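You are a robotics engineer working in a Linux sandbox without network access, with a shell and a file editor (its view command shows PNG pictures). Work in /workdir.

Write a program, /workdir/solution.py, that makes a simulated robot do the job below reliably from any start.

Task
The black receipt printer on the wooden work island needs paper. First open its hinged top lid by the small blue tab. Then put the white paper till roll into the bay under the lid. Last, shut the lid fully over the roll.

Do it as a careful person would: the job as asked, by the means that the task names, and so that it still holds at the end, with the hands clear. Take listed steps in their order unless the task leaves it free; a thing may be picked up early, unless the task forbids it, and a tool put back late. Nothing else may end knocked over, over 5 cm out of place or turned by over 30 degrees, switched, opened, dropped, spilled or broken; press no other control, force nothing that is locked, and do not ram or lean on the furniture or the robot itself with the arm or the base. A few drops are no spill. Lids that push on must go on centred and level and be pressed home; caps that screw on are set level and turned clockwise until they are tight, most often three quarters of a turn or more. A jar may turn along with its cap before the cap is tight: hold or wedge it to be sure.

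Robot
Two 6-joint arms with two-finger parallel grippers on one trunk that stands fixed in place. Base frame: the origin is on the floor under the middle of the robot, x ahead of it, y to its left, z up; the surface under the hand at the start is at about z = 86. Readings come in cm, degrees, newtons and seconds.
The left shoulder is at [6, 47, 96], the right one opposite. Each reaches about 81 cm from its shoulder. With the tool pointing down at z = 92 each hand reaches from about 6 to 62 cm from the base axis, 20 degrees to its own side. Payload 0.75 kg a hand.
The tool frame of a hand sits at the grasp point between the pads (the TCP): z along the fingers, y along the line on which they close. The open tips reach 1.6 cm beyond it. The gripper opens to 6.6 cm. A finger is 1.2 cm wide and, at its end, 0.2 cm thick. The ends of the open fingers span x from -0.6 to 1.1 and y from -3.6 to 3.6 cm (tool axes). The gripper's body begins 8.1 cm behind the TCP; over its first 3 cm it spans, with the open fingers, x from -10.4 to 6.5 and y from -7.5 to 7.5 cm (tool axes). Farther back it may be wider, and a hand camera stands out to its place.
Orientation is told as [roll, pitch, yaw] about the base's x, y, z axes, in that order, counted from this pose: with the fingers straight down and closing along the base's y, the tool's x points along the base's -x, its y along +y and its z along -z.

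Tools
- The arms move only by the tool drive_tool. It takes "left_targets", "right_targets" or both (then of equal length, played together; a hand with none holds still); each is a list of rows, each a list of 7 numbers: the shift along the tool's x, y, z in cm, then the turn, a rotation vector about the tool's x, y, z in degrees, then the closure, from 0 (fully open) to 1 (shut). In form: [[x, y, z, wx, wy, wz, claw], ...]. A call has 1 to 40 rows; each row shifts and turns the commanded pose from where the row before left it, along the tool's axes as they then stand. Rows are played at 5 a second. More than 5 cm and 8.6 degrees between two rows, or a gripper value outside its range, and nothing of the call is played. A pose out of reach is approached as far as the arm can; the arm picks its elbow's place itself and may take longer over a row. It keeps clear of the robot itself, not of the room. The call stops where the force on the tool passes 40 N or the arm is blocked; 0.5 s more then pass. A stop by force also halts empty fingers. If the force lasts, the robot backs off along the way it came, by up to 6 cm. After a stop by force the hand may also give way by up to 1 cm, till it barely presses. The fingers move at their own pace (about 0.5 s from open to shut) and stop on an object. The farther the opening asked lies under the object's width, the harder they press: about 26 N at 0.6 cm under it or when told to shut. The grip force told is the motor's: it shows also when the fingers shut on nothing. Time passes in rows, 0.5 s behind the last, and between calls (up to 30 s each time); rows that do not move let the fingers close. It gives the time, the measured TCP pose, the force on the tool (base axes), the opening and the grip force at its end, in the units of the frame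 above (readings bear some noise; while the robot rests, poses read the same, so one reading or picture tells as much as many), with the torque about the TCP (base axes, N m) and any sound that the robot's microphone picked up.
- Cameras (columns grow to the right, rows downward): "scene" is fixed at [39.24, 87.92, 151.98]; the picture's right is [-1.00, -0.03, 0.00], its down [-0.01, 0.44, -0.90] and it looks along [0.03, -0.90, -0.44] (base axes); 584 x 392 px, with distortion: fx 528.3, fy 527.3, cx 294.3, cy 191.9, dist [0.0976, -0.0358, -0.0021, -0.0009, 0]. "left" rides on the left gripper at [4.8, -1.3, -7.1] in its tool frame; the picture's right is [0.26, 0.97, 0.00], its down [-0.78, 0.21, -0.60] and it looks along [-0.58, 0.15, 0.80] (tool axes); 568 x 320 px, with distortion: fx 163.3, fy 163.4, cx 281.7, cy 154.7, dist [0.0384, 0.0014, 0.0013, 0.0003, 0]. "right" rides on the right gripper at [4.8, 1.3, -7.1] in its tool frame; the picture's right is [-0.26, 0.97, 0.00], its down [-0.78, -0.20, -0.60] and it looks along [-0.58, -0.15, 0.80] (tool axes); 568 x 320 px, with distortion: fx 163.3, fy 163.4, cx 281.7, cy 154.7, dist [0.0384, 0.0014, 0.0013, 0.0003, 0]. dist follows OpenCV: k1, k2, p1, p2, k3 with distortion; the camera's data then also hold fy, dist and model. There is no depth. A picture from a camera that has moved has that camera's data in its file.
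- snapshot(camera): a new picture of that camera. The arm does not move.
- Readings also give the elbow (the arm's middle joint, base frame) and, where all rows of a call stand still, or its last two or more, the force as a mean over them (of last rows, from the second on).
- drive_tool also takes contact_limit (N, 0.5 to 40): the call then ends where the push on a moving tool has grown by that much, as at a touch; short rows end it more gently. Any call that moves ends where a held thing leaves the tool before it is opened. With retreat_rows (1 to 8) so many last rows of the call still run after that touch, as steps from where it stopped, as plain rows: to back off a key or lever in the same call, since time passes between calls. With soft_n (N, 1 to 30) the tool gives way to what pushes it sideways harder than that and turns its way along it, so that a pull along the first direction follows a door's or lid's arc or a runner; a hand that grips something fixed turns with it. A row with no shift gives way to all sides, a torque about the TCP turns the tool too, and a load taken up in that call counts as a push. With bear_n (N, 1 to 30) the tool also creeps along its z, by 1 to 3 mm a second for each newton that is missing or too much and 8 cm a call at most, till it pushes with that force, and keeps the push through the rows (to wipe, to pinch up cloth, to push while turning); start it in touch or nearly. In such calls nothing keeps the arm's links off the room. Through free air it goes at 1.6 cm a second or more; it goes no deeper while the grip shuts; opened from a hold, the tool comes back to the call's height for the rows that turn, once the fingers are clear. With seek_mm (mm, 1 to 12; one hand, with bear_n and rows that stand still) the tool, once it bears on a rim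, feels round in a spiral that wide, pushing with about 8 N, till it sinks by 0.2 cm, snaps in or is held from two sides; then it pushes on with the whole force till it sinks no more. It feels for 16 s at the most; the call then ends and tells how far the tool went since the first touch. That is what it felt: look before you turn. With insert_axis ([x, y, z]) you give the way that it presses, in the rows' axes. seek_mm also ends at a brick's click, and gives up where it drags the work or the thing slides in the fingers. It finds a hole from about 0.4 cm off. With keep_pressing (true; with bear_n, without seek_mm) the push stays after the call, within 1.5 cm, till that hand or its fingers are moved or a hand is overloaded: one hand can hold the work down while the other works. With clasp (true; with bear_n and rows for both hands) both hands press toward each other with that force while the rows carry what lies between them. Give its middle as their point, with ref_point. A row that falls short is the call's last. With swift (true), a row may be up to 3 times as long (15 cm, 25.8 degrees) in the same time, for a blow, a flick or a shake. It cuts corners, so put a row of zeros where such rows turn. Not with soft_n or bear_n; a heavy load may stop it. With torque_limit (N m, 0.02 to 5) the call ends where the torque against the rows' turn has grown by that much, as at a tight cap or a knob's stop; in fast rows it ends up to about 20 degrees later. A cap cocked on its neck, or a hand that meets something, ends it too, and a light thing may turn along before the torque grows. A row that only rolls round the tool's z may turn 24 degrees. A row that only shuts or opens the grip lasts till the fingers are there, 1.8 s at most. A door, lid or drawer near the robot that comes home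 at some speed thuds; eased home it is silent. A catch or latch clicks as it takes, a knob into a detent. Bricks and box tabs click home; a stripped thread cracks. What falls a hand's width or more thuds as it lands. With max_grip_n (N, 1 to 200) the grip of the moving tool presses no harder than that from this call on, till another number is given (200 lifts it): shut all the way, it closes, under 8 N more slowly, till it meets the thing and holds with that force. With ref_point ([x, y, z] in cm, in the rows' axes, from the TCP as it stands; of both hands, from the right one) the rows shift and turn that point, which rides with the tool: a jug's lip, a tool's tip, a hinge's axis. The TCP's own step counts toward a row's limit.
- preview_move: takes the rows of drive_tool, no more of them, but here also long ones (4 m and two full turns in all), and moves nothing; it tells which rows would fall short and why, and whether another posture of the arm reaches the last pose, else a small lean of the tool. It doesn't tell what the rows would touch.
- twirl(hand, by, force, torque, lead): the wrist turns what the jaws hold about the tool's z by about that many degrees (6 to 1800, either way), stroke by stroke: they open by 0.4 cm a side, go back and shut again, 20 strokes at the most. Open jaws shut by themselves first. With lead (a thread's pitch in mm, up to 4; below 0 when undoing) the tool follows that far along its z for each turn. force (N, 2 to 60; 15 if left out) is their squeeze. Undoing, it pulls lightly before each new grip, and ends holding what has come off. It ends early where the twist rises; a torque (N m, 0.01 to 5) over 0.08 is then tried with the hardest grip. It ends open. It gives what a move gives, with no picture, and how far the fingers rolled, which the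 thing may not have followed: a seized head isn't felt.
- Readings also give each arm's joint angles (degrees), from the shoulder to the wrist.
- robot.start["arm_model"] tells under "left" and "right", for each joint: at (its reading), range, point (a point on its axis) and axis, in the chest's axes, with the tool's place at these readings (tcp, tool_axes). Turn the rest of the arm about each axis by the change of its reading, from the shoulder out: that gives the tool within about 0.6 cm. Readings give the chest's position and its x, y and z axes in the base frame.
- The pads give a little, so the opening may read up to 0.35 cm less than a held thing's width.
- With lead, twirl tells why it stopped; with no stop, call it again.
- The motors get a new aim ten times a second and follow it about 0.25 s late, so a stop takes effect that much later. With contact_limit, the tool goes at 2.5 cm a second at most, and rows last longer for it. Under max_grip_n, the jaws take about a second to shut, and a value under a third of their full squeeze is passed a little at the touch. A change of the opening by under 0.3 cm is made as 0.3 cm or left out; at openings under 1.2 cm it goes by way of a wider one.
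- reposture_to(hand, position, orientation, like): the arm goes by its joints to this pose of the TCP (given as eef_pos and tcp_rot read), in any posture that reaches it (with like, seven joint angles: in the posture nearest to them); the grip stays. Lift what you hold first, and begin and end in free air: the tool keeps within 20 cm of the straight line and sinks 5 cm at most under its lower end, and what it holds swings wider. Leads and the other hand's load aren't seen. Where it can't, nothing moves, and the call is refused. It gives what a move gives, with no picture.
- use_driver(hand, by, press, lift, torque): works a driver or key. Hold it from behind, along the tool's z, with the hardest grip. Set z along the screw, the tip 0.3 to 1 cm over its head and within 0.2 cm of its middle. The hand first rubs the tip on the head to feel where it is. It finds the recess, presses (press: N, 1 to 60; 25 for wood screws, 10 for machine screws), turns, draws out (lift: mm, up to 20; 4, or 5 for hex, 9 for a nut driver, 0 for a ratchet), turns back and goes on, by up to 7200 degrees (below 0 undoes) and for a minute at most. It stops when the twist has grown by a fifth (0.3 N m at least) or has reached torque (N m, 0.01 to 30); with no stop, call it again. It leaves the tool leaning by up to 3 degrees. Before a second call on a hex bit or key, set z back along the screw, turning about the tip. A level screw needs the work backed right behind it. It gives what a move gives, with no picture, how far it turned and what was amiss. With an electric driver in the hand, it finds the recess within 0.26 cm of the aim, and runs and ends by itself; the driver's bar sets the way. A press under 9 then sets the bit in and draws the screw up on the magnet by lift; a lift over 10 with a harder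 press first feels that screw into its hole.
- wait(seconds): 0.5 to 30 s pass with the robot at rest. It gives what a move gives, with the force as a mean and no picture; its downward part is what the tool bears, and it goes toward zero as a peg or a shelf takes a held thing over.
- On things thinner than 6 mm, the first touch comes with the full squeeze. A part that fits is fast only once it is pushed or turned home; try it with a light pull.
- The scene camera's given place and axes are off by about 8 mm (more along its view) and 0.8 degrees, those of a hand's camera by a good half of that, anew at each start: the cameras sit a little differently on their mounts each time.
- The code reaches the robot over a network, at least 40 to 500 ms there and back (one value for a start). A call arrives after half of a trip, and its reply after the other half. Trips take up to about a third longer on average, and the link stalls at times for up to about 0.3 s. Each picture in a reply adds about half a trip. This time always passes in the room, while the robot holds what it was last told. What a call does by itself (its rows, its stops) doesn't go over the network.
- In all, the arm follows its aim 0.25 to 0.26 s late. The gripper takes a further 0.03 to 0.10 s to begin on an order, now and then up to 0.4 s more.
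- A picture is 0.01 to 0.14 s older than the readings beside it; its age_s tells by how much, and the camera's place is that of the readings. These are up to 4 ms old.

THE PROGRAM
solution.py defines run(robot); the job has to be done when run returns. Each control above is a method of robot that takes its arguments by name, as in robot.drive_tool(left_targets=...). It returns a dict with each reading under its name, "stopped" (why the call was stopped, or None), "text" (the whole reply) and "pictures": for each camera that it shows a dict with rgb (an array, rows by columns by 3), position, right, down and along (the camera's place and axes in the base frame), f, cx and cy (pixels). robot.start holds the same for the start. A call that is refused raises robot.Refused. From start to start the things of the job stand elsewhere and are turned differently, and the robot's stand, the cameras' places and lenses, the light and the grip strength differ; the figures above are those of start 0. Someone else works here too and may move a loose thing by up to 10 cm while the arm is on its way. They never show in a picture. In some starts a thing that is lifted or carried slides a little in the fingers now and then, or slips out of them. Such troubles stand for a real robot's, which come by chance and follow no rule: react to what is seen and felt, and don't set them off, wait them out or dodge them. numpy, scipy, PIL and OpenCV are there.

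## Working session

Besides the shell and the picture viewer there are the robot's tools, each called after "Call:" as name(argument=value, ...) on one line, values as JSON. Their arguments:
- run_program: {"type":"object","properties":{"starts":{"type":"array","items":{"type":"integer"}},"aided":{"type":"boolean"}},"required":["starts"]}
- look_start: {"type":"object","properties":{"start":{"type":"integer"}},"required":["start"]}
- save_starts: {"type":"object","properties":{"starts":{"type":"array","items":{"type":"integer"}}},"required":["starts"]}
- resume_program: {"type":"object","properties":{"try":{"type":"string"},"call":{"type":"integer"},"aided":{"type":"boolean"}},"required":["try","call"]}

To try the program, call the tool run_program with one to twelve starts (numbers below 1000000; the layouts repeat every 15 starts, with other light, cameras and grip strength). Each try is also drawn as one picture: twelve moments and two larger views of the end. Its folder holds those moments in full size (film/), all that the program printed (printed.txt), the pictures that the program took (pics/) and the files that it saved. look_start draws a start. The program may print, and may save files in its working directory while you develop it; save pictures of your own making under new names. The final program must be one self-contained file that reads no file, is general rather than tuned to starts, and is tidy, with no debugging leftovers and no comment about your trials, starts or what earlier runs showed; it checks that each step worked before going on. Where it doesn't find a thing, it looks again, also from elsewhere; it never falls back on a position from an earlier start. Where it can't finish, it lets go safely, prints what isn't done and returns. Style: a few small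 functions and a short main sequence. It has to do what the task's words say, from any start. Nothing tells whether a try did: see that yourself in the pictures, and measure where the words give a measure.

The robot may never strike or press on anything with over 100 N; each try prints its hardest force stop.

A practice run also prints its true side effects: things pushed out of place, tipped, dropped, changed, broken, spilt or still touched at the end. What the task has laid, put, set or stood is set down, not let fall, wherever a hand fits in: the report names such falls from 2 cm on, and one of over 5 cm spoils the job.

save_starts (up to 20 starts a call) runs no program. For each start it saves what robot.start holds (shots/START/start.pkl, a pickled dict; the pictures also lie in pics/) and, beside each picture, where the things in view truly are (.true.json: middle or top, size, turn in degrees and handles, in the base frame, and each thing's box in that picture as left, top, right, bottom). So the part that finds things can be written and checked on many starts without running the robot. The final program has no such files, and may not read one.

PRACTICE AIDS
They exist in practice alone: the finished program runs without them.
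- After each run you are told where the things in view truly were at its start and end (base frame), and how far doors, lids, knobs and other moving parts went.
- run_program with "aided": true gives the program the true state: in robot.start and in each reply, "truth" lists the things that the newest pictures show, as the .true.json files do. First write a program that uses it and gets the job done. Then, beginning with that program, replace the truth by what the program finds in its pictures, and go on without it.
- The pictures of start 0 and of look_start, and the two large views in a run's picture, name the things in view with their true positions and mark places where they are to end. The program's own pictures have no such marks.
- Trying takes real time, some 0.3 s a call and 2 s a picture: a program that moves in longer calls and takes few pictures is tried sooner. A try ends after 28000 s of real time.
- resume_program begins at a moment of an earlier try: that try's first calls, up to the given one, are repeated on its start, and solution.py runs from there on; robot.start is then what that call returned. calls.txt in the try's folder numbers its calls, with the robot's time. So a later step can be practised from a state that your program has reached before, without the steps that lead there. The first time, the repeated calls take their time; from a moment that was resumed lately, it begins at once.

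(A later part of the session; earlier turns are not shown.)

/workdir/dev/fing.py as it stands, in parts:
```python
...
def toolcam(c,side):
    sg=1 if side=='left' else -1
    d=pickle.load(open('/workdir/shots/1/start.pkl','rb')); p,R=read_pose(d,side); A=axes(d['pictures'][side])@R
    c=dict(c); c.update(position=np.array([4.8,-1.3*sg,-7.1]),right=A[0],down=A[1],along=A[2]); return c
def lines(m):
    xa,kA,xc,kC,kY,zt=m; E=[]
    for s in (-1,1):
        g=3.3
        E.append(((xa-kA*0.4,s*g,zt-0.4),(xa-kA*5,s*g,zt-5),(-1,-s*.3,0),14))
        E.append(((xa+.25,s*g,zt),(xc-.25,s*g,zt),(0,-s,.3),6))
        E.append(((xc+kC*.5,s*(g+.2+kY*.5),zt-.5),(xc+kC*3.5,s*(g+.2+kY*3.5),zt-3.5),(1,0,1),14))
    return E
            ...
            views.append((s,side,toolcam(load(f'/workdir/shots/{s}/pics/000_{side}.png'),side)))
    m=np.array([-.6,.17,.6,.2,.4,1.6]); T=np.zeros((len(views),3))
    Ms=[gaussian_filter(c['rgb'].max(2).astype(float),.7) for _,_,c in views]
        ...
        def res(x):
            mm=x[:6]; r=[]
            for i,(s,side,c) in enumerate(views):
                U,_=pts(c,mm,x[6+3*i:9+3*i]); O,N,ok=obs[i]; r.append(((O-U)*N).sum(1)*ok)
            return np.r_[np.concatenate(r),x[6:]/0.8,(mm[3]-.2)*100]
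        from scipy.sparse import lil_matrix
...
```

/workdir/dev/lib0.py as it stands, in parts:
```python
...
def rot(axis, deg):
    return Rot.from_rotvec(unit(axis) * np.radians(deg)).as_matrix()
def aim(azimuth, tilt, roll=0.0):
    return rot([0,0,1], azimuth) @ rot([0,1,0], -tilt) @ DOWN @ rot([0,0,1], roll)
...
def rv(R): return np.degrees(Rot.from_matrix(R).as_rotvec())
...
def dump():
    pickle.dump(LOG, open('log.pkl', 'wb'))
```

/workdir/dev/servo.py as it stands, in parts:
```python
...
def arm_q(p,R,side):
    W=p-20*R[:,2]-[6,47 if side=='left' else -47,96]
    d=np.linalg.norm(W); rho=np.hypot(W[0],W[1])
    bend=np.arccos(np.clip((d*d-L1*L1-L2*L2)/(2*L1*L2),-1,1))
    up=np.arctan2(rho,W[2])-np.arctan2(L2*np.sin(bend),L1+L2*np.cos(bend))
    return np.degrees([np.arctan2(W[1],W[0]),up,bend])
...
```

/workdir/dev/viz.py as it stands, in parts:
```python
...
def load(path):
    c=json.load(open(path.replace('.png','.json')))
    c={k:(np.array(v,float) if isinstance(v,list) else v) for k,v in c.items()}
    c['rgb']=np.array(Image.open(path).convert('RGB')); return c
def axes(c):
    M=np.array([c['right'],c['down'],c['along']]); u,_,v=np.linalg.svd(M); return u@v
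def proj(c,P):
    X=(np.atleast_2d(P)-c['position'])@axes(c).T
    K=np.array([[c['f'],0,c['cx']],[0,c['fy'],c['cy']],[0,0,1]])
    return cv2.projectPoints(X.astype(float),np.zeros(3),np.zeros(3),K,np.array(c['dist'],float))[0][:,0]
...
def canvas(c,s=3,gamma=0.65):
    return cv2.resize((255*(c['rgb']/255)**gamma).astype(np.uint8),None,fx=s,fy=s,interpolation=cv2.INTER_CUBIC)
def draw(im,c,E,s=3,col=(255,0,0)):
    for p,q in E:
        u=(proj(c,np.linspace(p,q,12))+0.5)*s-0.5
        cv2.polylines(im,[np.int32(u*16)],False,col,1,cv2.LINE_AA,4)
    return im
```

View /workdir/tmp/m.png

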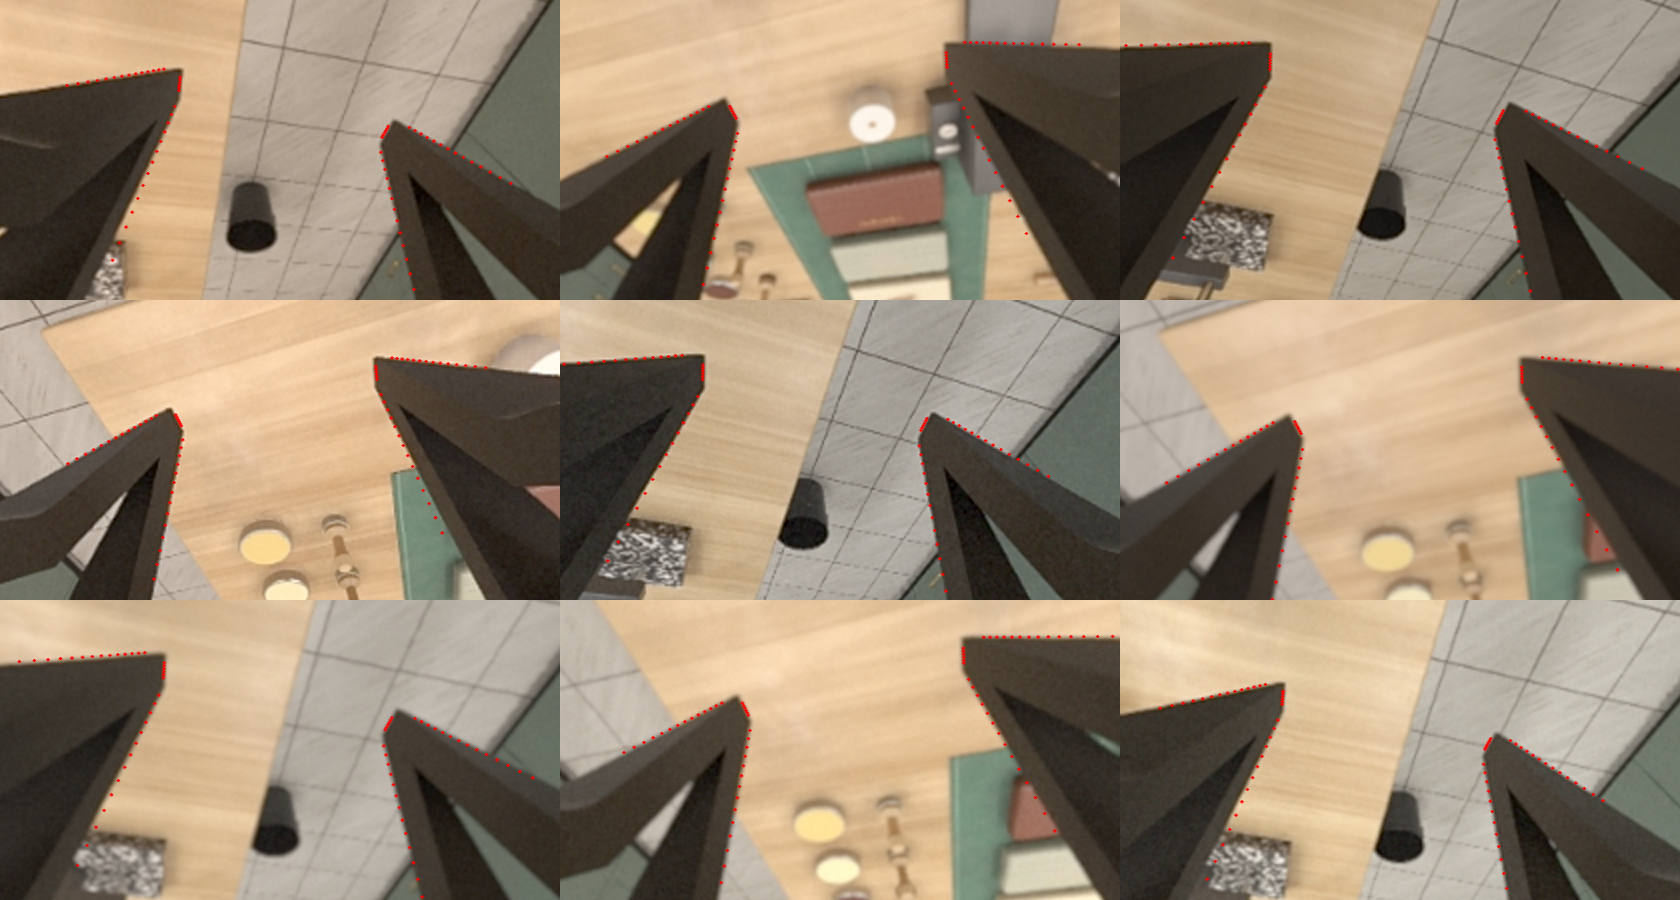

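```bash
cd /workdir; python3 - <<'EOF'
s=open('dev/fing.py').read()
s=s.replace("xa,kA,xc,kC,kY,zt=m","xa,kA,xc,kC,kY,zt,kAy=m").replace("(xa-kA*0.4,s*g,zt-0.4),(xa-kA*5,s*g,zt-5)","(xa-kA*0.4,s*(g+kAy*.4),zt-0.4),(xa-kA*5,s*(g+kAy*5),zt-5)")
s=s.replace("[-.6,.17,.6,.2,.4,1.6]","[-.16,.2,.78,.24,.3,1.55,0.06]").replace("x[:6]","x[:7]").replace("6+3*i","7+3*i").replace("9+3*i","10+3*i").replace("x[6:]","x[7:]").replace("6+3*len","7+3*len").replace("S[:,:6]","S[:,:7]").replace("(mm[3]-.2)*100","(mm[5]-1.6)*100")
open('dev/fing.py','w').write(s)
EOF
python3 dev/fing.py
cat > dev/pr.py <<'EOF'
import sys; sys.path.insert(0,'/workdir/dev')
from viz import *
import pickle, glob
from lib0 import read_pose, rot, Rot, rv
from scipy.ndimage import map_coordinates, gaussian_filter
from scipy.optimize import least_squares
PARTS=dict(body=[-15,-6.5,-9.05,0,6.5,-.55,.8],tray=[-28.5,-4.7,-9.05,-14.5,4.7,-7.3,.3],pod=[-14,-10.5,-9.05,-4.5,-6,-4,.3],lid=[-15.3,-6.5,-.2,-.3,6.5,.6,.3],tab=[-17.8,-2.5,-.2,-15.4,2.5,.6,.2])
def contour(b,eye,step=1.0):
    b=np.array(b);r=b[6];lo,hi=b[:3]+r,b[3:6]-r;out=[]
    for k in range(3):
        i,j=(k+1)%3,(k+2)%3
        for si in(-1,1):
            for sj in(-1,1):
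                c=np.array([(lo,hi)[si>0][i],(lo,hi)[sj>0][j]]);d=eye[[i,j]]-c;D=np.hypot(*d)
                if D<=r: continue
                for sg in(-1,1):
                    a=np.arctan2(d[1],d[0])+sg*np.arccos(r/D);n=np.array([np.cos(a),np.sin(a)])
                    if n[0]*si>=0 and n[1]*sj>=0:
                        m=max(2,int((hi[k]-lo[k])/step))
                        for t in (np.arange(m)+.5)/m:
                            w=np.zeros(3);w[k]=t;w[i]=si>0;w[j]=sj>0;N=np.zeros(3);N[[i,j]]=n
                            out.append(np.r_[w,N,np.eye(3)[k]])
    return np.array(out)
def place(b,C):
    b=np.array(b);r=b[6];lo,hi=b[:3]+r,b[3:6]-r
    return lo+(hi-lo)*C[:,:3]+r*C[:,3:6]
def hit(b,eye,P):
    b=np.array(b);d=P-eye+1e-9;t1,t2=(b[:3]+.1-eye)/d,(b[3:6]-.1-eye)/d
    a,z=np.minimum(t1,t2).max(1),np.maximum(t1,t2).min(1)
    return np.where((a<z)&(z>0),a,np.inf)
def frames(lid): 
    Y=rot([0,1,0],lid); return {k:(Y if k in('lid','tab') else np.eye(3)) for k in PARTS}
def outline(parts,eye,lid):
    F=frames(lid);out={}
    for k,b in parts.items():
        C=contour(b,F[k].T@eye,.5 if k=='tab' else 1.0);P=place(b,C)@F[k].T;N=C[:,3:6]@F[k].T;ok=np.ones(len(P),bool)
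        for o,bb in parts.items():
            if o==k: continue
            if k=='tab': ok&=hit(bb,F[o].T@eye,P@F[o])>1
            else: ok&=np.isinf(hit(bb,F[o].T@eye,(P+.5*N)@F[o]))&np.isinf(hit(bb,F[o].T@eye,P@F[o]))
        out[k]=C[ok]
    return out
def points(parts,O,lid):
    F=frames(lid)
    return [np.vstack(v) for v in zip(*[(place(parts[k],C)@F[k].T,C[:,3:6]@F[k].T,C[:,6:]@F[k].T,np.full((len(C),1),k=='tab')) for k,C in O.items()])]
def normals(c,P,N,D):
    u=proj(c,P);d=proj(c,P+.01*D)-u;d/=np.linalg.norm(d,axis=1)[:,None];n=np.c_[-d[:,1],d[:,0]]
    return u,n*np.sign((n*(proj(c,P+.01*N)-u)).sum(1))[:,None]
def maps(c):
    I=cv2.GaussianBlur(c['rgb'].astype(np.float32),(0,0),.7)
    return 2*I.max(2)-I.min(2), 2*np.clip(I[...,0]-I[...,2],-200,0)
def search(M,U,N,w):
    s=np.arange(-w,w+.01,.25); X=U[:,None]+N[:,None]*s[None,:,None]
    f=lambda X:map_coordinates(M,[X[...,1],X[...,0]],order=1,mode='nearest')
    g=f(X+N[:,None])-f(X-N[:,None]); k=(np.minimum(g,200)*(1-.4*(s/w)**2)).argmax(1); return U+N*s[k][:,None],g[np.arange(len(k)),k]
def fingermask(c,side):
    m=np.zeros(c['rgb'].shape[:2],np.uint8)
    if side=='scene': return m
    from fing import toolcam
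    t=toolcam(c,side)
    for s in(-1,1):
        P=np.array([(x,s*y,z) for x,y,z in[(-.6,2.8,2.1),(1.3,2.8,2.1),(1.3,3.9,2.1),(2.7,5.6,-3.8),(-1.7,3.2,-4),(-2.3,3.3,-6.5),(3.2,6.5,-5)]])
        cv2.fillConvexPoly(m,cv2.convexHull(np.int32(proj(t,P))),1)
    return m
def pose(x,H): return Rot.from_rotvec(np.radians(x[3:6])).as_matrix(),H+x[:3]
def observe(v,parts,x,w):
    c=v['c'];R,t=pose(x,v['H']);O=outline(parts,R.T@(c['position']-t),v['lid']);P,N,D,tab=points(parts,O,v['lid'])
    U,n=normals(c,P@R.T+t,N@R.T,D@R.T);h,wd=v['mask'].shape
    ok=(U[:,0]>3)&(U[:,0]<wd-4)&(U[:,1]>3)&(U[:,1]<h-4)&((P@R.T+t-c['position'])@c['along']>2)
    Ui=np.int32(np.clip(U,0,[wd-1,h-1]));ok&=v['mask'][Ui[:,1],Ui[:,0]]==0
    a,ga=search(v['M'][0],U,n,w);b,gb=search(v['M'][1],U,n,w);tab=tab[:,0]
    Q=np.where(tab[:,None],b,a);g=np.where(tab,gb,ga)
    return O,Q,n,ok&(g>15),ok,U
def resid(v,parts,x,ob):
    O,Q,n,ok=ob[:4];R,t=pose(x,v['H']);P=points(parts,O,v['lid'])[0]
    return ((Q-proj(v['c'],P@R.T+t))*n).sum(1)[ok]
def fit(v,parts,x,ws=(14,10,7,4,3)):
    for w in ws:
        ob=observe(v,parts,x,w)
        x=least_squares(lambda y:np.r_[resid(v,parts,y,ob),y[:3]/3,y[3:]/6],x,loss='cauchy',f_scale=w/5,max_nfev=12).x
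    ob=observe(v,parts,x,3);r=resid(v,parts,x,ob)
    return x,(abs(r)<1.5).sum()/max(1,ob[4].sum()),ob[4].sum()
def view(f,H,lid=0):
    c=load(f);side=f.split('_')[-1][:-4]
    return dict(c=c,H=np.array(H,float),lid=lid,M=maps(c),mask=fingermask(c,side),side=side,f=f)
def show(v,parts,x,s=2):
    ob=observe(v,parts,x,3);im=canvas(v['c'],s)
    for u,ok in zip(ob[5],ob[4]):
        if ok: cv2.circle(im,tuple(np.int32(((u+.5)*s-.5)*16)),16,(255,0,0),-1,cv2.LINE_AA,4)
    return im,ob[5][ob[4]]
EOF
cat > dev/pr_fit.py <<'EOF'
from pr import *
V=[]
for s in range(20):
    T={t['name']:t for t in json.load(open(f'/workdir/shots/{s}/pics/000_scene.true.json'))['things']}
    V.append(view(f'/workdir/shots/{s}/pics/000_scene.png',T['receipt printer lid']['pivot']))
for r,H in [('1',[65.4,5.9,95.4]),('5',[70.4,5.9,95.4]),('10',[65.4,15.9,95.4]),('15',[65.4,.9,95.4])]:
    for f in sorted(glob.glob(f'/workdir/runs/008_start{r}/pics/*.png'))[3:]: V.append(view(f,H))
for v in V:
    best=None
    for d in ([0,0,0],[1.5,0,0],[-1.5,0,0],[0,1.5,0],[0,-1.5,0]):
        if observe(v,PARTS,np.zeros(6),3)[4].sum()<50: break
        o=fit(v,PARTS,np.r_[d,0,0,0.])
        if best is None or o[1]>best[1]: best=o
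        if best[1]>.75: break
    v['x'],v['q']=(best[0],best[1]) if best else (None,0)
G=[v for v in V if v['q']>.45]; print(len(G),len(V))
keys=list(PARTS);p0=np.concatenate([PARTS[k] for k in keys]).astype(float);p=p0.copy()
sig=np.full((5,7),1.0);sig[0,[3,4]]=.02;sig[1,0]=.02;sig[2,1]=.02;sig[0,[2,5]]=.05;sig[1,3]=.01;sig[2,4]=.01;sig[:,6]=.15;sig[1:3,2]=.05;sig=sig.ravel()
un=lambda p:{k:p[7*i:7*i+7] for i,k in enumerate(keys)}
for it in range(7):
    w=[5,5,4,3,3,2,2][it]
    obs=[observe(v,un(p),v['x'],w) for v in G]
    for inner in range(3):
        Hh=np.diag(1/sig**2)*30;g=-(p-p0)/sig**2*30;st=[]
        for v,ob in zip(G,obs):
            f=lambda pp,x:resid(v,un(pp),x,ob);r=f(p,v['x'])
            Jp=np.array([(f(p+1e-3*e,v['x'])-r)/1e-3 for e in np.eye(35)]).T;Jx=np.array([(f(p,v['x']+1e-3*e)-r)/1e-3 for e in np.eye(6)]).T
            W=1/(1+(r/(w/4))**2);pr=np.array([9,9,9,36,36,36.]);A=Jx.T@(W[:,None]*Jx)+np.diag(1/pr);B=Jx.T@(W[:,None]*Jp);gx=-Jx.T@(W*r)-v['x']/pr
            Hh+=Jp.T@(W[:,None]*Jp)-B.T@np.linalg.solve(A,B);g+=-Jp.T@(W*r)-B.T@np.linalg.solve(A,gx);st.append((A,B,gx))
        dp=np.linalg.solve(Hh,g);p+=dp
        for v,(A,B,gx) in zip(G,st): v['x']=v['x']+np.linalg.solve(A,gx-B@dp)
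    print(it,np.median(np.concatenate([abs(resid(v,un(p),v['x'],ob)) for v,ob in zip(G,obs)])))
for k,b in un(p).items(): print(k,b)
for v in G: v['x'],v['q'],v['n']=fit(v,un(p),v['x'],(4,3))
pickle.dump((un(p),[{k:v[k] for k in('f','x','q','n','H','side')} for v in G]),open('/workdir/tmp/fit.pkl','wb'))
EOF
cd dev; time python3 pr_fit.py
```

```text
16 [-0.14  0.35  0.8   0.23  0.34  1.63  0.09] [-0.    0.02  0.07] [0.38 0.33 0.52] 0.3210705471272116
10 [-0.15  0.35  0.8   0.21  0.41  1.6   0.09] [-0.    0.01 -0.01] [0.43 0.35 0.43] 0.25258164841404696
6 [-0.15  0.35  0.81  0.21  0.41  1.6   0.09] [-0.    0.01 -0.02] [0.44 0.35 0.41] 0.24908410931884603
4 [-0.15  0.35  0.81  0.21  0.41  1.6   0.09] [-0.    0.01 -0.02] [0.44 0.35 0.41] 0.24936768430676107
3 [-0.15  0.35  0.81  0.21  0.41  1.6   0.09] [-0.    0.01 -0.02] [0.44 0.35 0.41] 0.24793059036110454
3 [-0.15  0.35  0.81  0.21  0.41  1.6   0.09] [-0.    0.01 -0.02] [0.44 0.35 0.41] 0.249082054030214
[-0.07  0.01  0.16] [ 0.06  0.01 -0.21]
[-0.3   0.09  0.72]
70 76
0 0.26250097592080185
1 0.2523616757276786
2 0.246536570990512
3 0.2384406883671184
4 0.2423788989653286
5 0.22176159036406323
6 0.23068410467855158
body [-14.94  -6.46  -9.06  -0.     6.5   -0.55   0.79]
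tray [-28.5   -4.92  -9.05 -14.5    4.99  -7.03   0.3 ]
pod [-13.88 -10.5   -9.05  -3.94  -6.    -4.01   0.31]
lid [-14.94  -6.43  -0.24  -0.     6.48   0.82   0.31]
tab [-17.1   -2.46   0.23 -15.02   2.52   0.68   0.2 ]
real	0m32.686s
user	0m32.577s
sys	0m0.186s
```

```bash
cd /workdir/dev; python3 - <<'EOF'
from pr import *
parts,G=pickle.load(open('/workdir/tmp/fit.pkl','rb'))
S=np.array([g['x'] for g in G if g['side']=='scene']); print('scene mean',S.mean(0),'std',S.std(0),'q',[round(g['q'],2) for g in G if g['side']=='scene'])
for g in G:
    if g['side']=='scene' or g['q']<.8 or g['n']<80: continue
    c=load(g['f']);R,t=pose(g['x'],g['H']); R=R@rot([0,1,0],0.8)
    from fing import toolcam
    tc=toolcam(c,g['side']); Rt=axes(c).T@axes(tc); tcp=c['position']-Rt@tc['position']
    true=g['H']+R.T@(tcp-t)
    print(g['f'][18:26],g['side'][0],'tcp',tcp.round(0),'true-read',true-tcp,'rot',rv(R.T).round(1),round(g['q'],2),g['n'])
out=[]
for f,lid in [('runs/006_start13/pics/028_left.png',91.4),('runs/006_start13/pics/034_scene.png',91.4),('runs/002_start13/pics/007_left.png',0)]:
    v=view('/workdir/'+f,[65.9,5.4,95.4],lid); x,q,n=fit(v,parts,np.zeros(6)); print(x,q,n)
    im,U=show(v,parts,x,3); cx=int(U[:,0].mean()*3); y0=max(0,min(im.shape[0]-960,int(U[:,1].mean()*3)-480))
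    out.append(im[y0:y0+960,cx-300:cx+300])
Image.fromarray(np.hstack(out)).save('/workdir/tmp/m.png')
EOF
```

```text
scene mean [-0.27  0.06 -0.67 -0.38 -0.38  0.09] std [1.12 0.92 1.03 0.5  0.65 0.54] q [np.float64(0.92), np.float64(0.99), np.float64(0.91), np.float64(0.96), np.float64(0.97), np.float64(0.83), np.float64(0.9), np.float64(0.93), np.float64(0.96), np.float64(0.98), np.float64(0.99), np.float64(0.91), np.float64(0.98), np.float64(0.98), np.float64(0.94), np.float64(0.93), np.float64(0.95), np.float64(0.85), np.float64(1.0), np.float64(0.63)]
start1/p l tcp [ 37.   5. 106.] true-read [ 0.   -0.38  0.42] rot [-4.1  0.1  2.7] 0.92 91
start1/p l tcp [ 43.  12. 107.] true-read [ 0.01 -0.72  0.5 ] rot [-2.5 -1.   3.7] 0.93 96
start1/p r tcp [ 40. -13. 110.] true-read [-0.6  -1.38  0.48] rot [ 2.2  2.7 -1. ] 0.91 113
start1/p r tcp [ 43.   0. 109.] true-read [-0.23 -1.38  0.67] rot [ 1.2  3.3 -0.5] 0.86 85
start5/p l tcp [ 41.  13. 114.] true-read [ 0.1   0.31 -0.27] rot [ 5.4 -2.5 -2.8] 0.93 96
start5/p l tcp [ 43.   9. 105.] true-read [-0.48  0.17 -0.87] rot [ 6.1 -4.7 -4.5] 0.9 84
start5/p l tcp [ 46.  25. 105.] true-read [ 0.2   0.69 -0.58] rot [ 5.9 -2.2 -5.1] 0.8 97
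start5/p l tcp [ 39.  24. 107.] true-read [ 0.3   0.22 -0.37] rot [ 7.1 -3.7 -4.5] 0.94 95
start5/p l tcp [ 38.   5. 106.] true-read [ 0.36  0.32 -0.82] rot [ 5.2 -4.5 -4.5] 0.91 101
start5/p r tcp [ 40.  -4. 110.] true-read [-0.63 -0.8  -0.06] rot [0.3 1.9 1.5] 0.91 119
start5/p r tcp [ 35.  -3. 104.] true-read [-0.67 -0.81  0.38] rot [1.  2.2 1.9] 0.91 90
start5/p r tcp [ 38.  -1. 102.] true-read [-0.59 -0.93  0.32] rot [1.  2.2 2.1] 0.91 92
start5/p r tcp [ 40.   4. 108.] true-read [-0.22 -1.24  0.14] rot [0.3 2.3 2. ] 0.95 96
start5/p r tcp [ 47. -13. 112.] true-read [-0.27 -1.44 -0.34] rot [0.9 1.7 1.1] 0.93 89
start10/ l tcp [ 35.  25. 103.] true-read [-0.01 -0.05  0.01] rot [ 0.  -0.9 -2.3] 0.95 91
start10/ l tcp [ 36.  11. 111.] true-read [-0.15 -0.19 -0.13] rot [ 0.1 -1.7 -2. ] 0.89 93
start10/ l tcp [ 49.  18. 111.] true-read [ 0.01 -0.34  0.03] rot [ 0.9 -1.4 -1.9] 0.82 106
start10/ l tcp [ 40.  19. 105.] true-read [-0.18 -0.29  0.07] rot [ 0.7 -1.3 -1.9] 0.93 114
start10/ r tcp [ 35.   4. 110.] true-read [-0.8  -1.26  0.88] rot [1.8 1.9 0.1] 0.88 100
start10/ r tcp [ 35.   3. 107.] true-read [-0.25 -1.79  1.02] rot [ 2.3  1.5 -0.6] 0.95 109
start10/ r tcp [ 38.  -4. 109.] true-read [-1.06 -1.17  0.94] rot [2.1 2.2 0.6] 0.9 113
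start10/ r tcp [ 35.  -1. 108.] true-read [-0.44 -1.52  0.93] rot [ 2.4  1.8 -0.2] 0.89 109
start15/ l tcp [ 45.  11. 105.] true-read [-0.59 -0.55 -0.03] rot [ 5.  -3.3 -4.1] 0.92 85
start15/ l tcp [ 35.   4. 112.] true-read [-0.46  0.03  0.08] rot [ 4.3 -3.5 -3. ] 0.96 102
start15/ r tcp [ 39.  -0. 106.] true-read [-1.28  1.16  0.66] rot [-0.3 -5.   2. ] 0.93 89
start15/ r tcp [ 48. -12. 111.] true-read [-0.95  1.    0.74] rot [-1.3 -4.7  1.9] 0.89 81
start15/ r tcp [ 36. -17. 112.] true-read [-1.3   0.7   0.84] rot [-1.1 -5.1  2.5] 0.93 106
start15/ r tcp [ 43.  -7. 104.] true-read [-2.    1.46  0.8 ] rot [-1.  -5.2  3.7] 0.86 90
start15/ r tcp [ 43.  -8. 109.] true-read [-0.92  1.23  0.83] rot [-1.3 -4.6  1.9] 0.94 102
start15/ r tcp [ 40.   1. 109.] true-read [-1.28  0.57  0.27] rot [-0.5 -5.6  1.3] 0.99 87
[-0.33  1.64 -0.21 -0.14 -0.53  3.68] 0.8545454545454545 110
[-2.99 -0.07  0.19 -0.07 -0.54 -0.42] 0.9666666666666667 150
[-0.2   2.31 -1.49 -0.77  2.19  2.77] 0.8235294117647058 85
```

View /workdir/tmp/m.png

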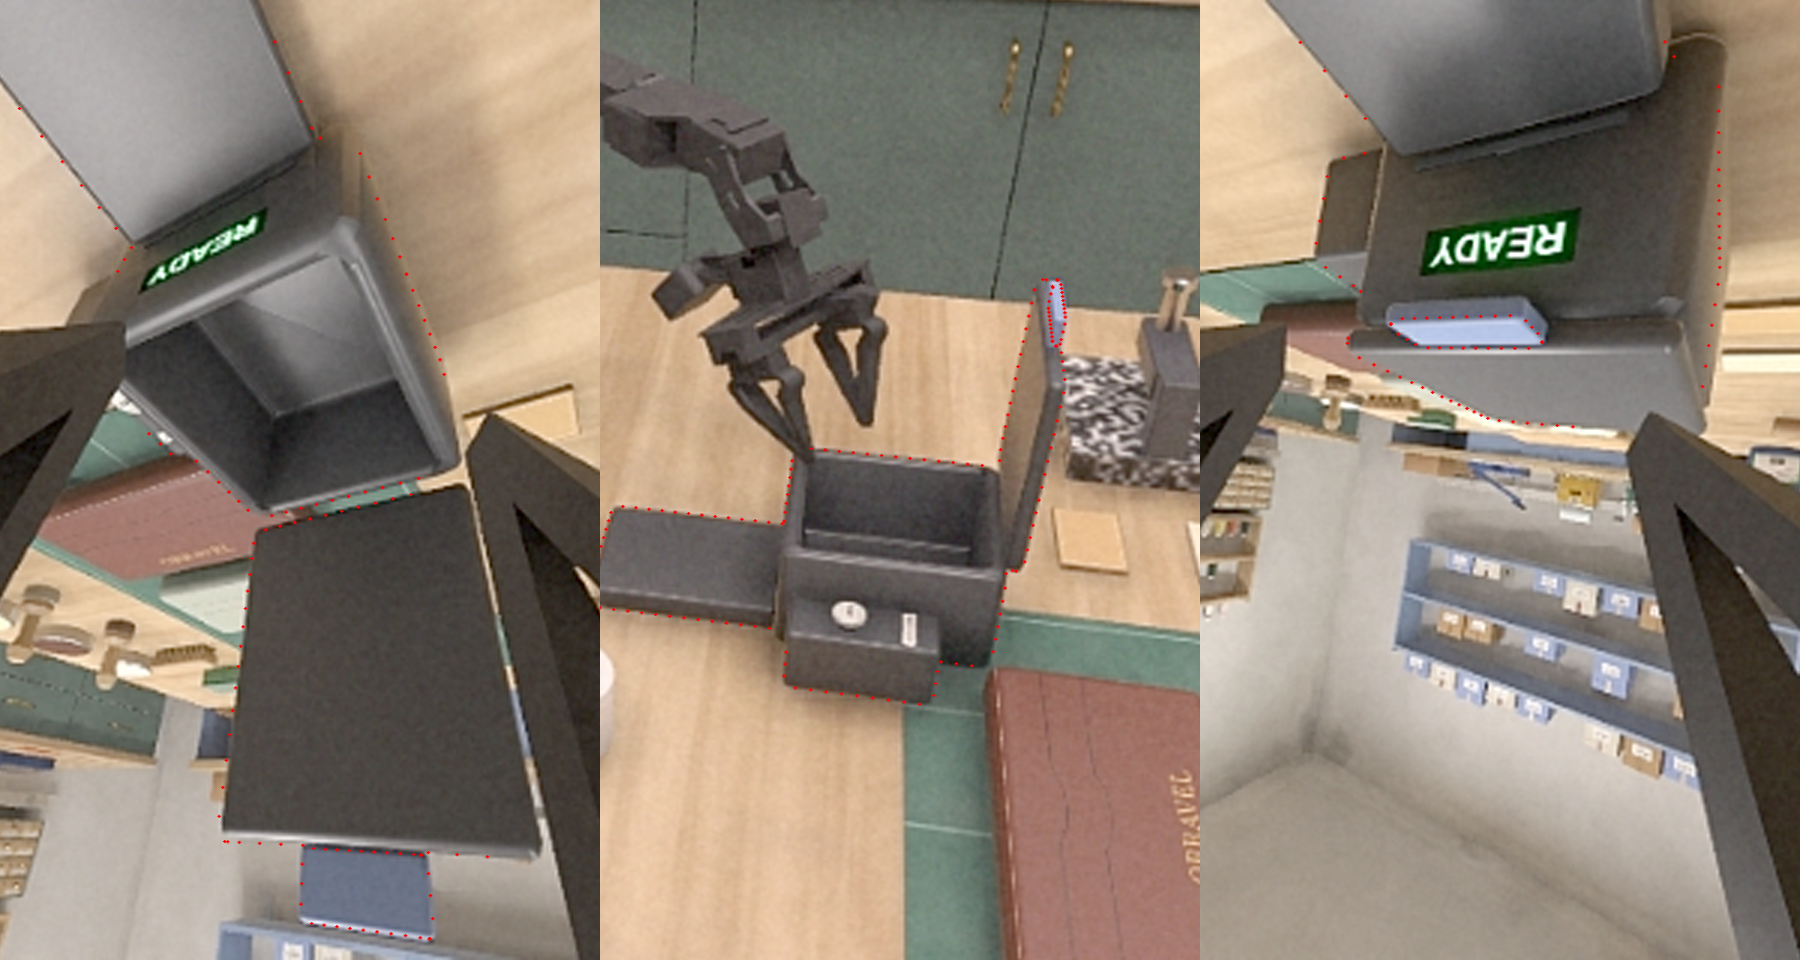

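```bash
cd /workdir/dev; python3 - <<'EOF'
s=open('pr.py').read()
s=s.replace("2*np.clip(I[...,0]-I[...,2],-200,0)","np.clip(700*(I[...,0]-I[...,2])/(I[...,0]+I[...,2]+30),-100,0)")
s=s.replace("PARTS=dict(body=[-15,-6.5,-9.05,0,6.5,-.55,.8],tray=[-28.5,-4.7,-9.05,-14.5,4.7,-7.3,.3],pod=[-14,-10.5,-9.05,-4.5,-6,-4,.3],lid=[-15.3,-6.5,-.2,-.3,6.5,.6,.3],tab=[-17.8,-2.5,-.2,-15.4,2.5,.6,.2])","PARTS=dict(body=[-15,-6.5,-9.05,0,6.5,-.55,.8],tray=[-28.5,-5,-9.05,-14.5,5,-7.05,.3],pod=[-14,-10.5,-9.05,-4,-6,-4.05,.3],lid=[-15.1,-6.5,-.2,-.1,6.5,.7,.3],tab=[-17.4,-2.5,-.2,-15.1,2.5,.6,.2])")
open('pr.py','w').write(s)
s=open('pr_fit.py').read()
s=s.replace("for v in V:\n    best","""for f in ['006_start13/pics/028_left','006_start13/pics/034_scene','006_start13/pics/033_left','006_start13/pics/030_left','007_start13/pics/044_scene','007_start13/pics/041_left']*2: V.append(view(f'/workdir/runs/{f}.png',[65.9,5.4,95.4],91.4))
for f in ['002_start13/pics/007_left','002_start13/pics/005_left','002_start13/pics/009_left']*2: V.append(view(f'/workdir/runs/{f}.png',[65.4,5.9,95.4]))
for v in V:
    best""")
s=s.replace("sig[0,[3,4]]=.02;sig[1,0]=.02;","sig[0,4]=.02;").replace("sig[0,[2,5]]=.05;","").replace("sig[1:3,2]=.05;","")
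open('pr_fit.py','w').write(s)
EOF
python3 pr_fit.py; python3 - <<'EOF'
from pr import *
parts,G=pickle.load(open('/workdir/tmp/fit.pkl','rb'))
S=np.array([g['x'] for g in G if g['side']=='scene'][:20]); print('scene mean',S.mean(0))
out=[]
for f in ['028_left','030_left','033_left']:
    v=view('/workdir/runs/006_start13/pics/'+f+'.png',[65.9,5.4,95.4],91.4); x,q,n=fit(v,parts,np.array([-.3,1.6,-.2,0,0,3.]));print(x,q,n)
    im,U=show(v,parts,x,3); R,t=pose(x,v['H']); b=parts['body']
    draw(im,v['c'],[(R@p+t,R@q+t) for p,q in box([b[0]+1.5,-5,b[2]+1.2],[b[3]-1.5,5,b[5]-.4])],3,(0,255,0))
    out.append(im[:600,560:1160])
Image.fromarray(np.hstack(out)).save('/workdir/tmp/m.png')
EOF
```

```text
85 94
0 0.2709183287016915
1 0.2660083059369581
2 0.2514444058888475
3 0.24245634090862198
4 0.24752424131092304
5 0.22671211171211467
6 0.23379607996243246
body [-15.09  -6.47  -9.27  -0.13   6.5   -0.33   0.8 ]
tray [-28.71  -4.94  -9.08 -14.5    5.03  -7.09   0.3 ]
pod [-14.03 -10.5   -9.12  -4.03  -6.    -4.09   0.31]
lid [-15.05  -6.43  -0.41  -0.09   6.51   0.75   0.3 ]
tab [-17.21  -2.55  -0.12 -15.09   2.6    0.72   0.17]
scene mean [-0.14  0.05 -0.75 -0.23 -0.55  0.11]
[-0.02  1.55 -0.37 -0.22  0.36  3.23] 0.8118811881188119 101
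[-0.15  1.16 -0.23  0.6   2.66  2.55] 0.8653846153846154 52
[ 0.17  1.22 -0.04 -1.64  1.17  2.62] 0.9736842105263158 38
```

View /workdir/tmp/m.png

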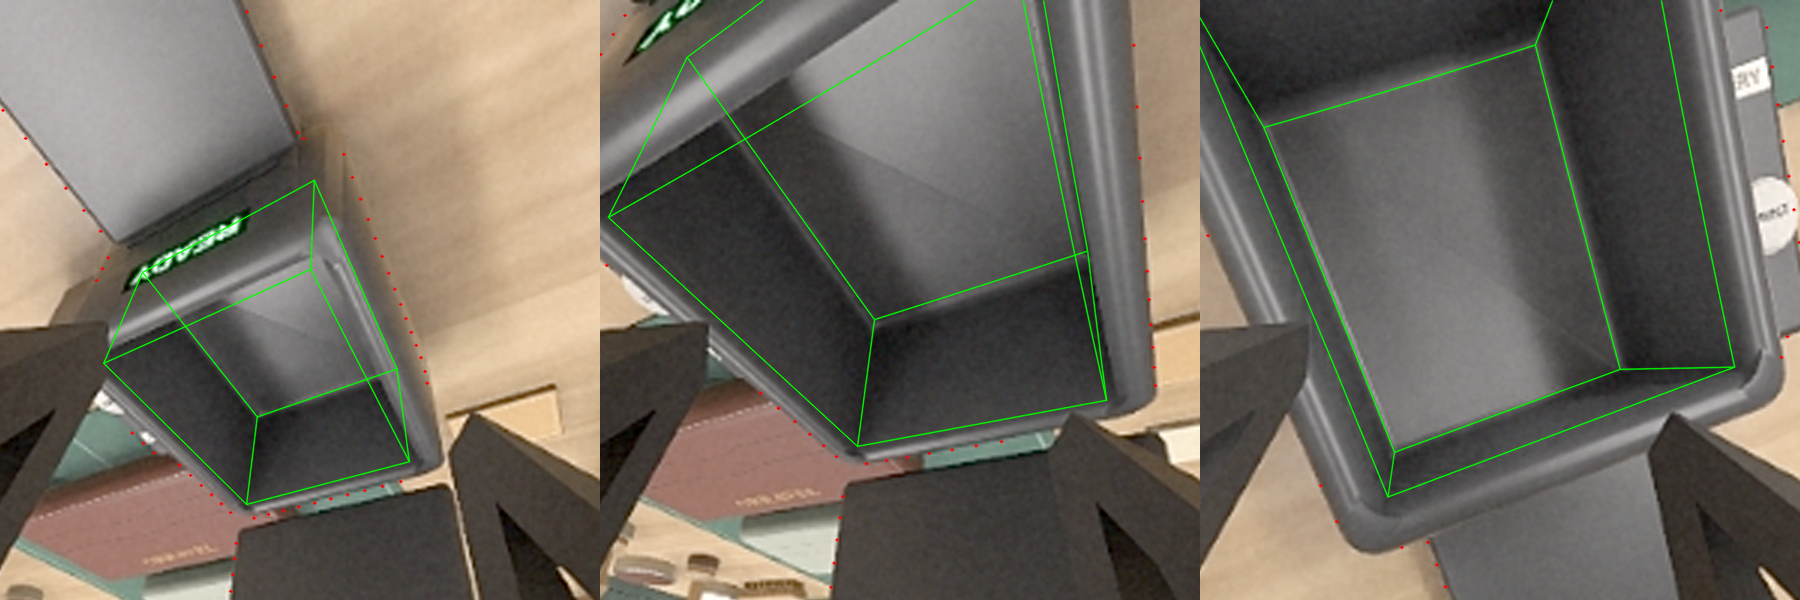

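```bash
cd /workdir/dev; cat > clear.py <<'EOF'
from lib0 import *
def handpts(g):
    P=[]
    for d in np.arange(0,6.6,.4):
        for x in np.linspace(-.2-.35*d,.8+.22*d,4):
            for s in(-1,1): P.append((x,s*(g+.2+.37*d),1.6-d)); P.append((x,s*g,1.6-d))
    for z in(-5.5,-6.5,-7.5):
        for x in(-2.6,0,2.9):
            for s in(-1,1): P.append((x,s*(g+2.9),z))
    for z in(-8.1,-11):
        for x in(-3,3):
            for y in np.linspace(-7.5,7.5,7): P.append((x,y,z))
        for y in(-3,0,3): P+= [(6.5,y,z),(-10.4,y,z),(-7,y,z)]
    P+=[(6,y,-6.6) for y in(-2.5,0,2.5)]
    return np.array(P)
def sd(P,lo,hi,r=0):
    lo,hi=np.array(lo)+r,np.array(hi)-r;q=np.maximum(lo-P,P-hi);return np.linalg.norm(np.maximum(q,0),axis=-1)+np.minimum(q.max(-1),0)-r
WALLS=[([-15.1,-6.5,-9],[-13.6,6.5,-.55]),([-1.6,-6.5,-9],[-.1,6.5,-.55]),([-15.1,-6.5,-9],[-.1,-5,-.55]),([-15.1,5,-9],[-.1,6.5,-.55]),([-.4,-6.5,0],[.8,6.5,15.1])]
if __name__=='__main__':
  HP=handpts(3.3)
  for H in([65.9,.6,95.4],[70.9,5.6,95.4],[65.9,5.6,95.4],[65.9,15.6,95.4]):
   for depth,drop in((2.0,0),(1.5,0),(1.5,.6),(1.5,1.2)):
    best=(-9,)
    for az in range(-90,-19,5):
      for tilt in range(10,61,2):
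        R=aim(az,tilt);Q=(HP-[.3,0,1.2])@R.T
        X,Y=np.meshgrid(np.arange(-10,-4.6,.4),np.arange(-1.8,1.9,.2));C=np.c_[X.ravel(),Y.ravel(),np.full(X.size,-7.9+5.7-depth+.4+drop)]
        W=np.linalg.norm(C+H-R@[.3,0,21.2]-[6,47,96],axis=1);C=C[W<59.8]
        if not len(C): continue
        cl=np.min([sd(C[:,None]+Q,*w).min(1) for w in WALLS],axis=0)
        cl=np.minimum(cl,np.minimum(6-abs(C[:,0]+7.6),5-abs(C[:,1]))-3.1);k=cl.argmax()
        if cl[k]>best[0]: best=(round(cl[k],2),az,tilt,C[k])
    print(H,depth,drop,best)
EOF
python3 clear.py
```

```text
[65.9, 0.6, 95.4] 2.0 0 (np.float64(-0.35), -90, 60, array([-8. , -0.8, -3.8]))
[65.9, 0.6, 95.4] 1.5 0 (np.float64(-0.11), -45, 40, array([-6.8, -1.8, -3.3]))
[65.9, 0.6, 95.4] 1.5 0.6 (np.float64(0.16), -40, 40, array([-7.2, -1.6, -2.7]))
[65.9, 0.6, 95.4] 1.5 1.2 (np.float64(0.53), -50, 40, array([-7.2, -1.2, -2.1]))
[70.9, 5.6, 95.4] 2.0 0 (np.float64(-0.38), -25, 40, array([-7.6, -1.4, -3.8]))
[70.9, 5.6, 95.4] 1.5 0 (np.float64(-0.23), -20, 40, array([-8. , -1.2, -3.3]))
[70.9, 5.6, 95.4] 1.5 0.6 (np.float64(0.09), -25, 38, array([-8.4, -1. , -2.7]))
[70.9, 5.6, 95.4] 1.5 1.2 (np.float64(0.43), -45, 42, array([-7.2, -1.4, -2.1]))
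[65.9, 5.6, 95.4] 2.0 0 (np.float64(0.24), -55, 32, array([-6.4, -1.6, -3.8]))
[65.9, 5.6, 95.4] 1.5 0 (np.float64(0.43), -60, 32, array([-6.8, -1.2, -3.3]))
[65.9, 5.6, 95.4] 1.5 0.6 (np.float64(0.7), -60, 32, array([-6.8, -1. , -2.7]))
[65.9, 5.6, 95.4] 1.5 1.2 (np.float64(0.99), -55, 30, array([-7.2, -0.8, -2.1]))
[65.9, 15.6, 95.4] 2.0 0 (np.float64(0.51), -55, 24, array([-6.8, -1.2, -3.8]))
[65.9, 15.6, 95.4] 1.5 0 (np.float64(0.69), -55, 26, array([-6.8, -1.2, -3.3]))
[65.9, 15.6, 95.4] 1.5 0.6 (np.float64(0.91), -55, 24, array([-7.2, -0.8, -2.7]))
[65.9, 15.6, 95.4] 1.5 1.2 (np.float64(1.1), -55, 26, array([-7.2, -0.8, -2.1]))
```

```bash
cd /workdir/dev; python3 - <<'EOF'
from viz import *
import glob
def sat(I): return (I[...,0]-I[...,2])/(I[...,0]+I[...,2]+30)
tiles=[]
for s in range(20):
    T={t['name']:t for t in json.load(open(f'/workdir/shots/{s}/pics/000_scene.true.json'))['things']}
    b=T['till roll'].get('box')
    if not b: print('no box',s); continue
    c=load(f'/workdir/shots/{s}/pics/000_scene.png'); cx,cy=(b[0]+b[2])//2,(b[1]+b[3])//2
    tiles.append(np.pad(c['rgb'],((40,40),(40,40),(0,0)))[cy:cy+80,cx:cx+80])
for f,(cx,cy) in [('008_start1/pics/',(0,0))][:0]: pass
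import pickle
parts,G=pickle.load(open('/workdir/tmp/fit.pkl','rb'))
from pr import pose
RP={'1':[46.8,-20,88.8],'5':[47.8,-19.8,88.8],'10':[49.4,-16.6,88.8],'15':[52.1,-17.6,88.8]}
for g in G:
    if '008_' in g['f'] and g['q']>.8 and len(tiles)<40:
        k=g['f'].split('start')[1].split('/')[0]; c=load(g['f']); R,t=pose(g['x'],g['H']); u=proj(c,R@(RP[k]-g['H'])+t)[0]
        if 20<u[0]<550 and 20<u[1]<200 and c['rgb'][int(u[1]),int(u[0])].max()>110:
            cx,cy=np.int32(u); tiles.append(np.pad(c['rgb'],((40,40),(40,40),(0,0)))[cy:cy+80,cx:cx+80])
tiles=(tiles+[tiles[0]*0]*40)[:40]
A=np.vstack([np.hstack(tiles[k:k+10]) for k in range(0,40,10)]); I=cv2.GaussianBlur(A.astype(np.float32),(0,0),.7)
S=np.clip(128+400*sat(I),0,255).astype(np.uint8)
W=np.clip(2*(I.min(2)-0.5*I.max(2))+60,0,255).astype(np.uint8)
im=np.hstack([A,np.dstack([W]*3)]); Image.fromarray(im).save('/workdir/tmp/m.png')
EOF
```

```text
(no output)
```

View /workdir/tmp/m.png

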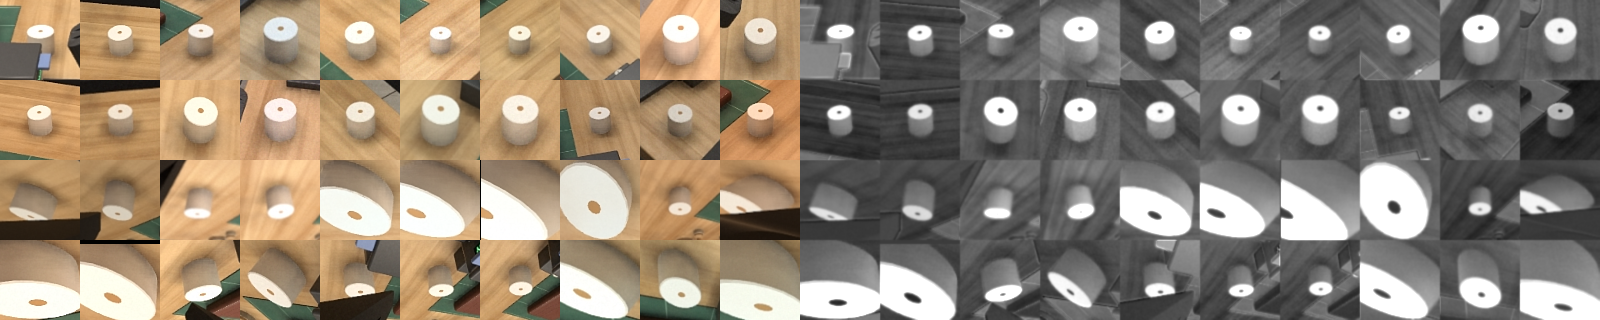

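```bash
cd /workdir/dev; cat > emodel.py <<'EOF'
from pr import *
from servo import arm_q
from fing import toolcam
import fing
parts,G=pickle.load(open('/workdir/tmp/fit.pkl','rb'))
import collections
D=collections.defaultdict(list); seen=set()
for g in G:
    if g['side']=='scene' or g['q']<.78 or g['n']<50 or g['f'] in seen: continue
    seen.add(g['f'])
    c=load(g['f']);R,t=pose(g['x'],g['H']); R=R@rot([0,1,0],0.8)
    tc=toolcam(c,g['side']); Rt=axes(c).T@axes(tc); tcp=c['position']-Rt@tc['position']
    q=np.radians(arm_q(tcp,Rt,g['side'])); Z=rot([0,0,1],np.degrees(q[0])); fa=Z@[np.sin(q[1]+q[2]),0,np.cos(q[1]+q[2])]
    pa=np.cross(fa,Rt[:,2]); pa/=np.linalg.norm(pa); pa*=np.sign(pa@Z[:,1])
    D[g['f'].split('start')[1].split('/')[0],g['side']].append(dict(e=rv(R.T),d=g['H']+R.T@(tcp-t)-tcp,Rt=Rt,Z=Z,J=np.c_[fa,pa,Rt[:,2]]))
for k,L in D.items():
    if len(L)<4: continue
    s=f'{k} {len(L)} '
    for name,f in dict(base=lambda l:np.eye(3),plane=lambda l:l['Z'],tool=lambda l:l['Rt'],joint=lambda l:l['J']).items():
        A=np.vstack([f(l) for l in L]);b=np.concatenate([l['e'] for l in L]);x=np.linalg.lstsq(A,b,rcond=None)[0];s+=f' {name} {np.std(A@x-b):.2f}'
        if name in('joint','tool'): s+=str(x.round(1))
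    s+=' | pos'
    for name,f in dict(base=lambda l:np.eye(3),plane=lambda l:l['Z'],tool=lambda l:l['Rt']).items():
        A=np.vstack([f(l) for l in L]);b=np.concatenate([l['d'] for l in L]);x=np.linalg.lstsq(A,b,rcond=None)[0];s+=f' {name} {np.std(A@x-b):.2f}'
    print(s,x.round(1))
EOF
python3 emodel.py
```

```text
('1', 'left') 4  base 2.12 plane 2.20 tool 2.12[ 1.5 -2.  -4.5] joint 2.09[-2.2 -1.9 -3.1] | pos base 1.31 plane 1.29 tool 1.29 [-0.9  0.5  0.5]
('1', 'right') 5  base 0.46 plane 0.46 tool 0.66[-2.1 -0.1  2.8] joint 0.27[2.8 0.7 1.1] | pos base 0.18 plane 0.17 tool 0.27 [ 0.9 -0.4 -1.3]
('5', 'left') 6  base 0.86 plane 0.79 tool 1.18[-3.8  3.   6.5] joint 0.51[5.1 1.6 5. ] | pos base 0.28 plane 0.28 tool 0.25 [0.5 0.1 0.4]
('5', 'right') 6  base 0.60 plane 0.68 tool 0.75[-2.3  1.7 -0.6] joint 0.62[ 2.8  1.2 -1.4] | pos base 0.40 plane 0.39 tool 0.29 [ 0.9 -0.2 -0.9]
('10', 'left') 6  base 0.30 plane 0.27 tool 0.26[-0.8 -0.4  2.1] joint 0.28[ 0.7 -0.5  2. ] | pos base 0.11 plane 0.11 tool 0.11 [-0.  -0.3 -0.1]
('10', 'right') 5  base 0.36 plane 0.36 tool 0.72[-2.1 -0.2  1.8] joint 0.28[ 3.1 -0.8 -0.3] | pos base 0.21 plane 0.21 tool 0.15 [ 0.7 -0.2 -1.8]
('15', 'left') 5  base 0.60 plane 0.59 tool 0.84[-2.2  1.9  5.9] joint 0.37[3.2 1.3 4.6] | pos base 0.28 plane 0.28 tool 0.19 [ 0.5 -0.6 -0.1]
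('15', 'right') 7  base 0.59 plane 0.51 tool 1.04[ 2.2 -3.  -3.9] joint 0.25[-3.2 -2.7 -2.8] | pos base 0.29 plane 0.29 tool 0.31 [ 0.1  1.8 -1. ]
('13', 'left') 5  base 1.10 plane 1.14 tool 0.92[-0.2 -1.3  3.2] joint 0.86[ 0.2 -1.5  3.1] | pos base 0.35 plane 0.34 tool 0.35 [-0.2 -0.8 -0. ]
```

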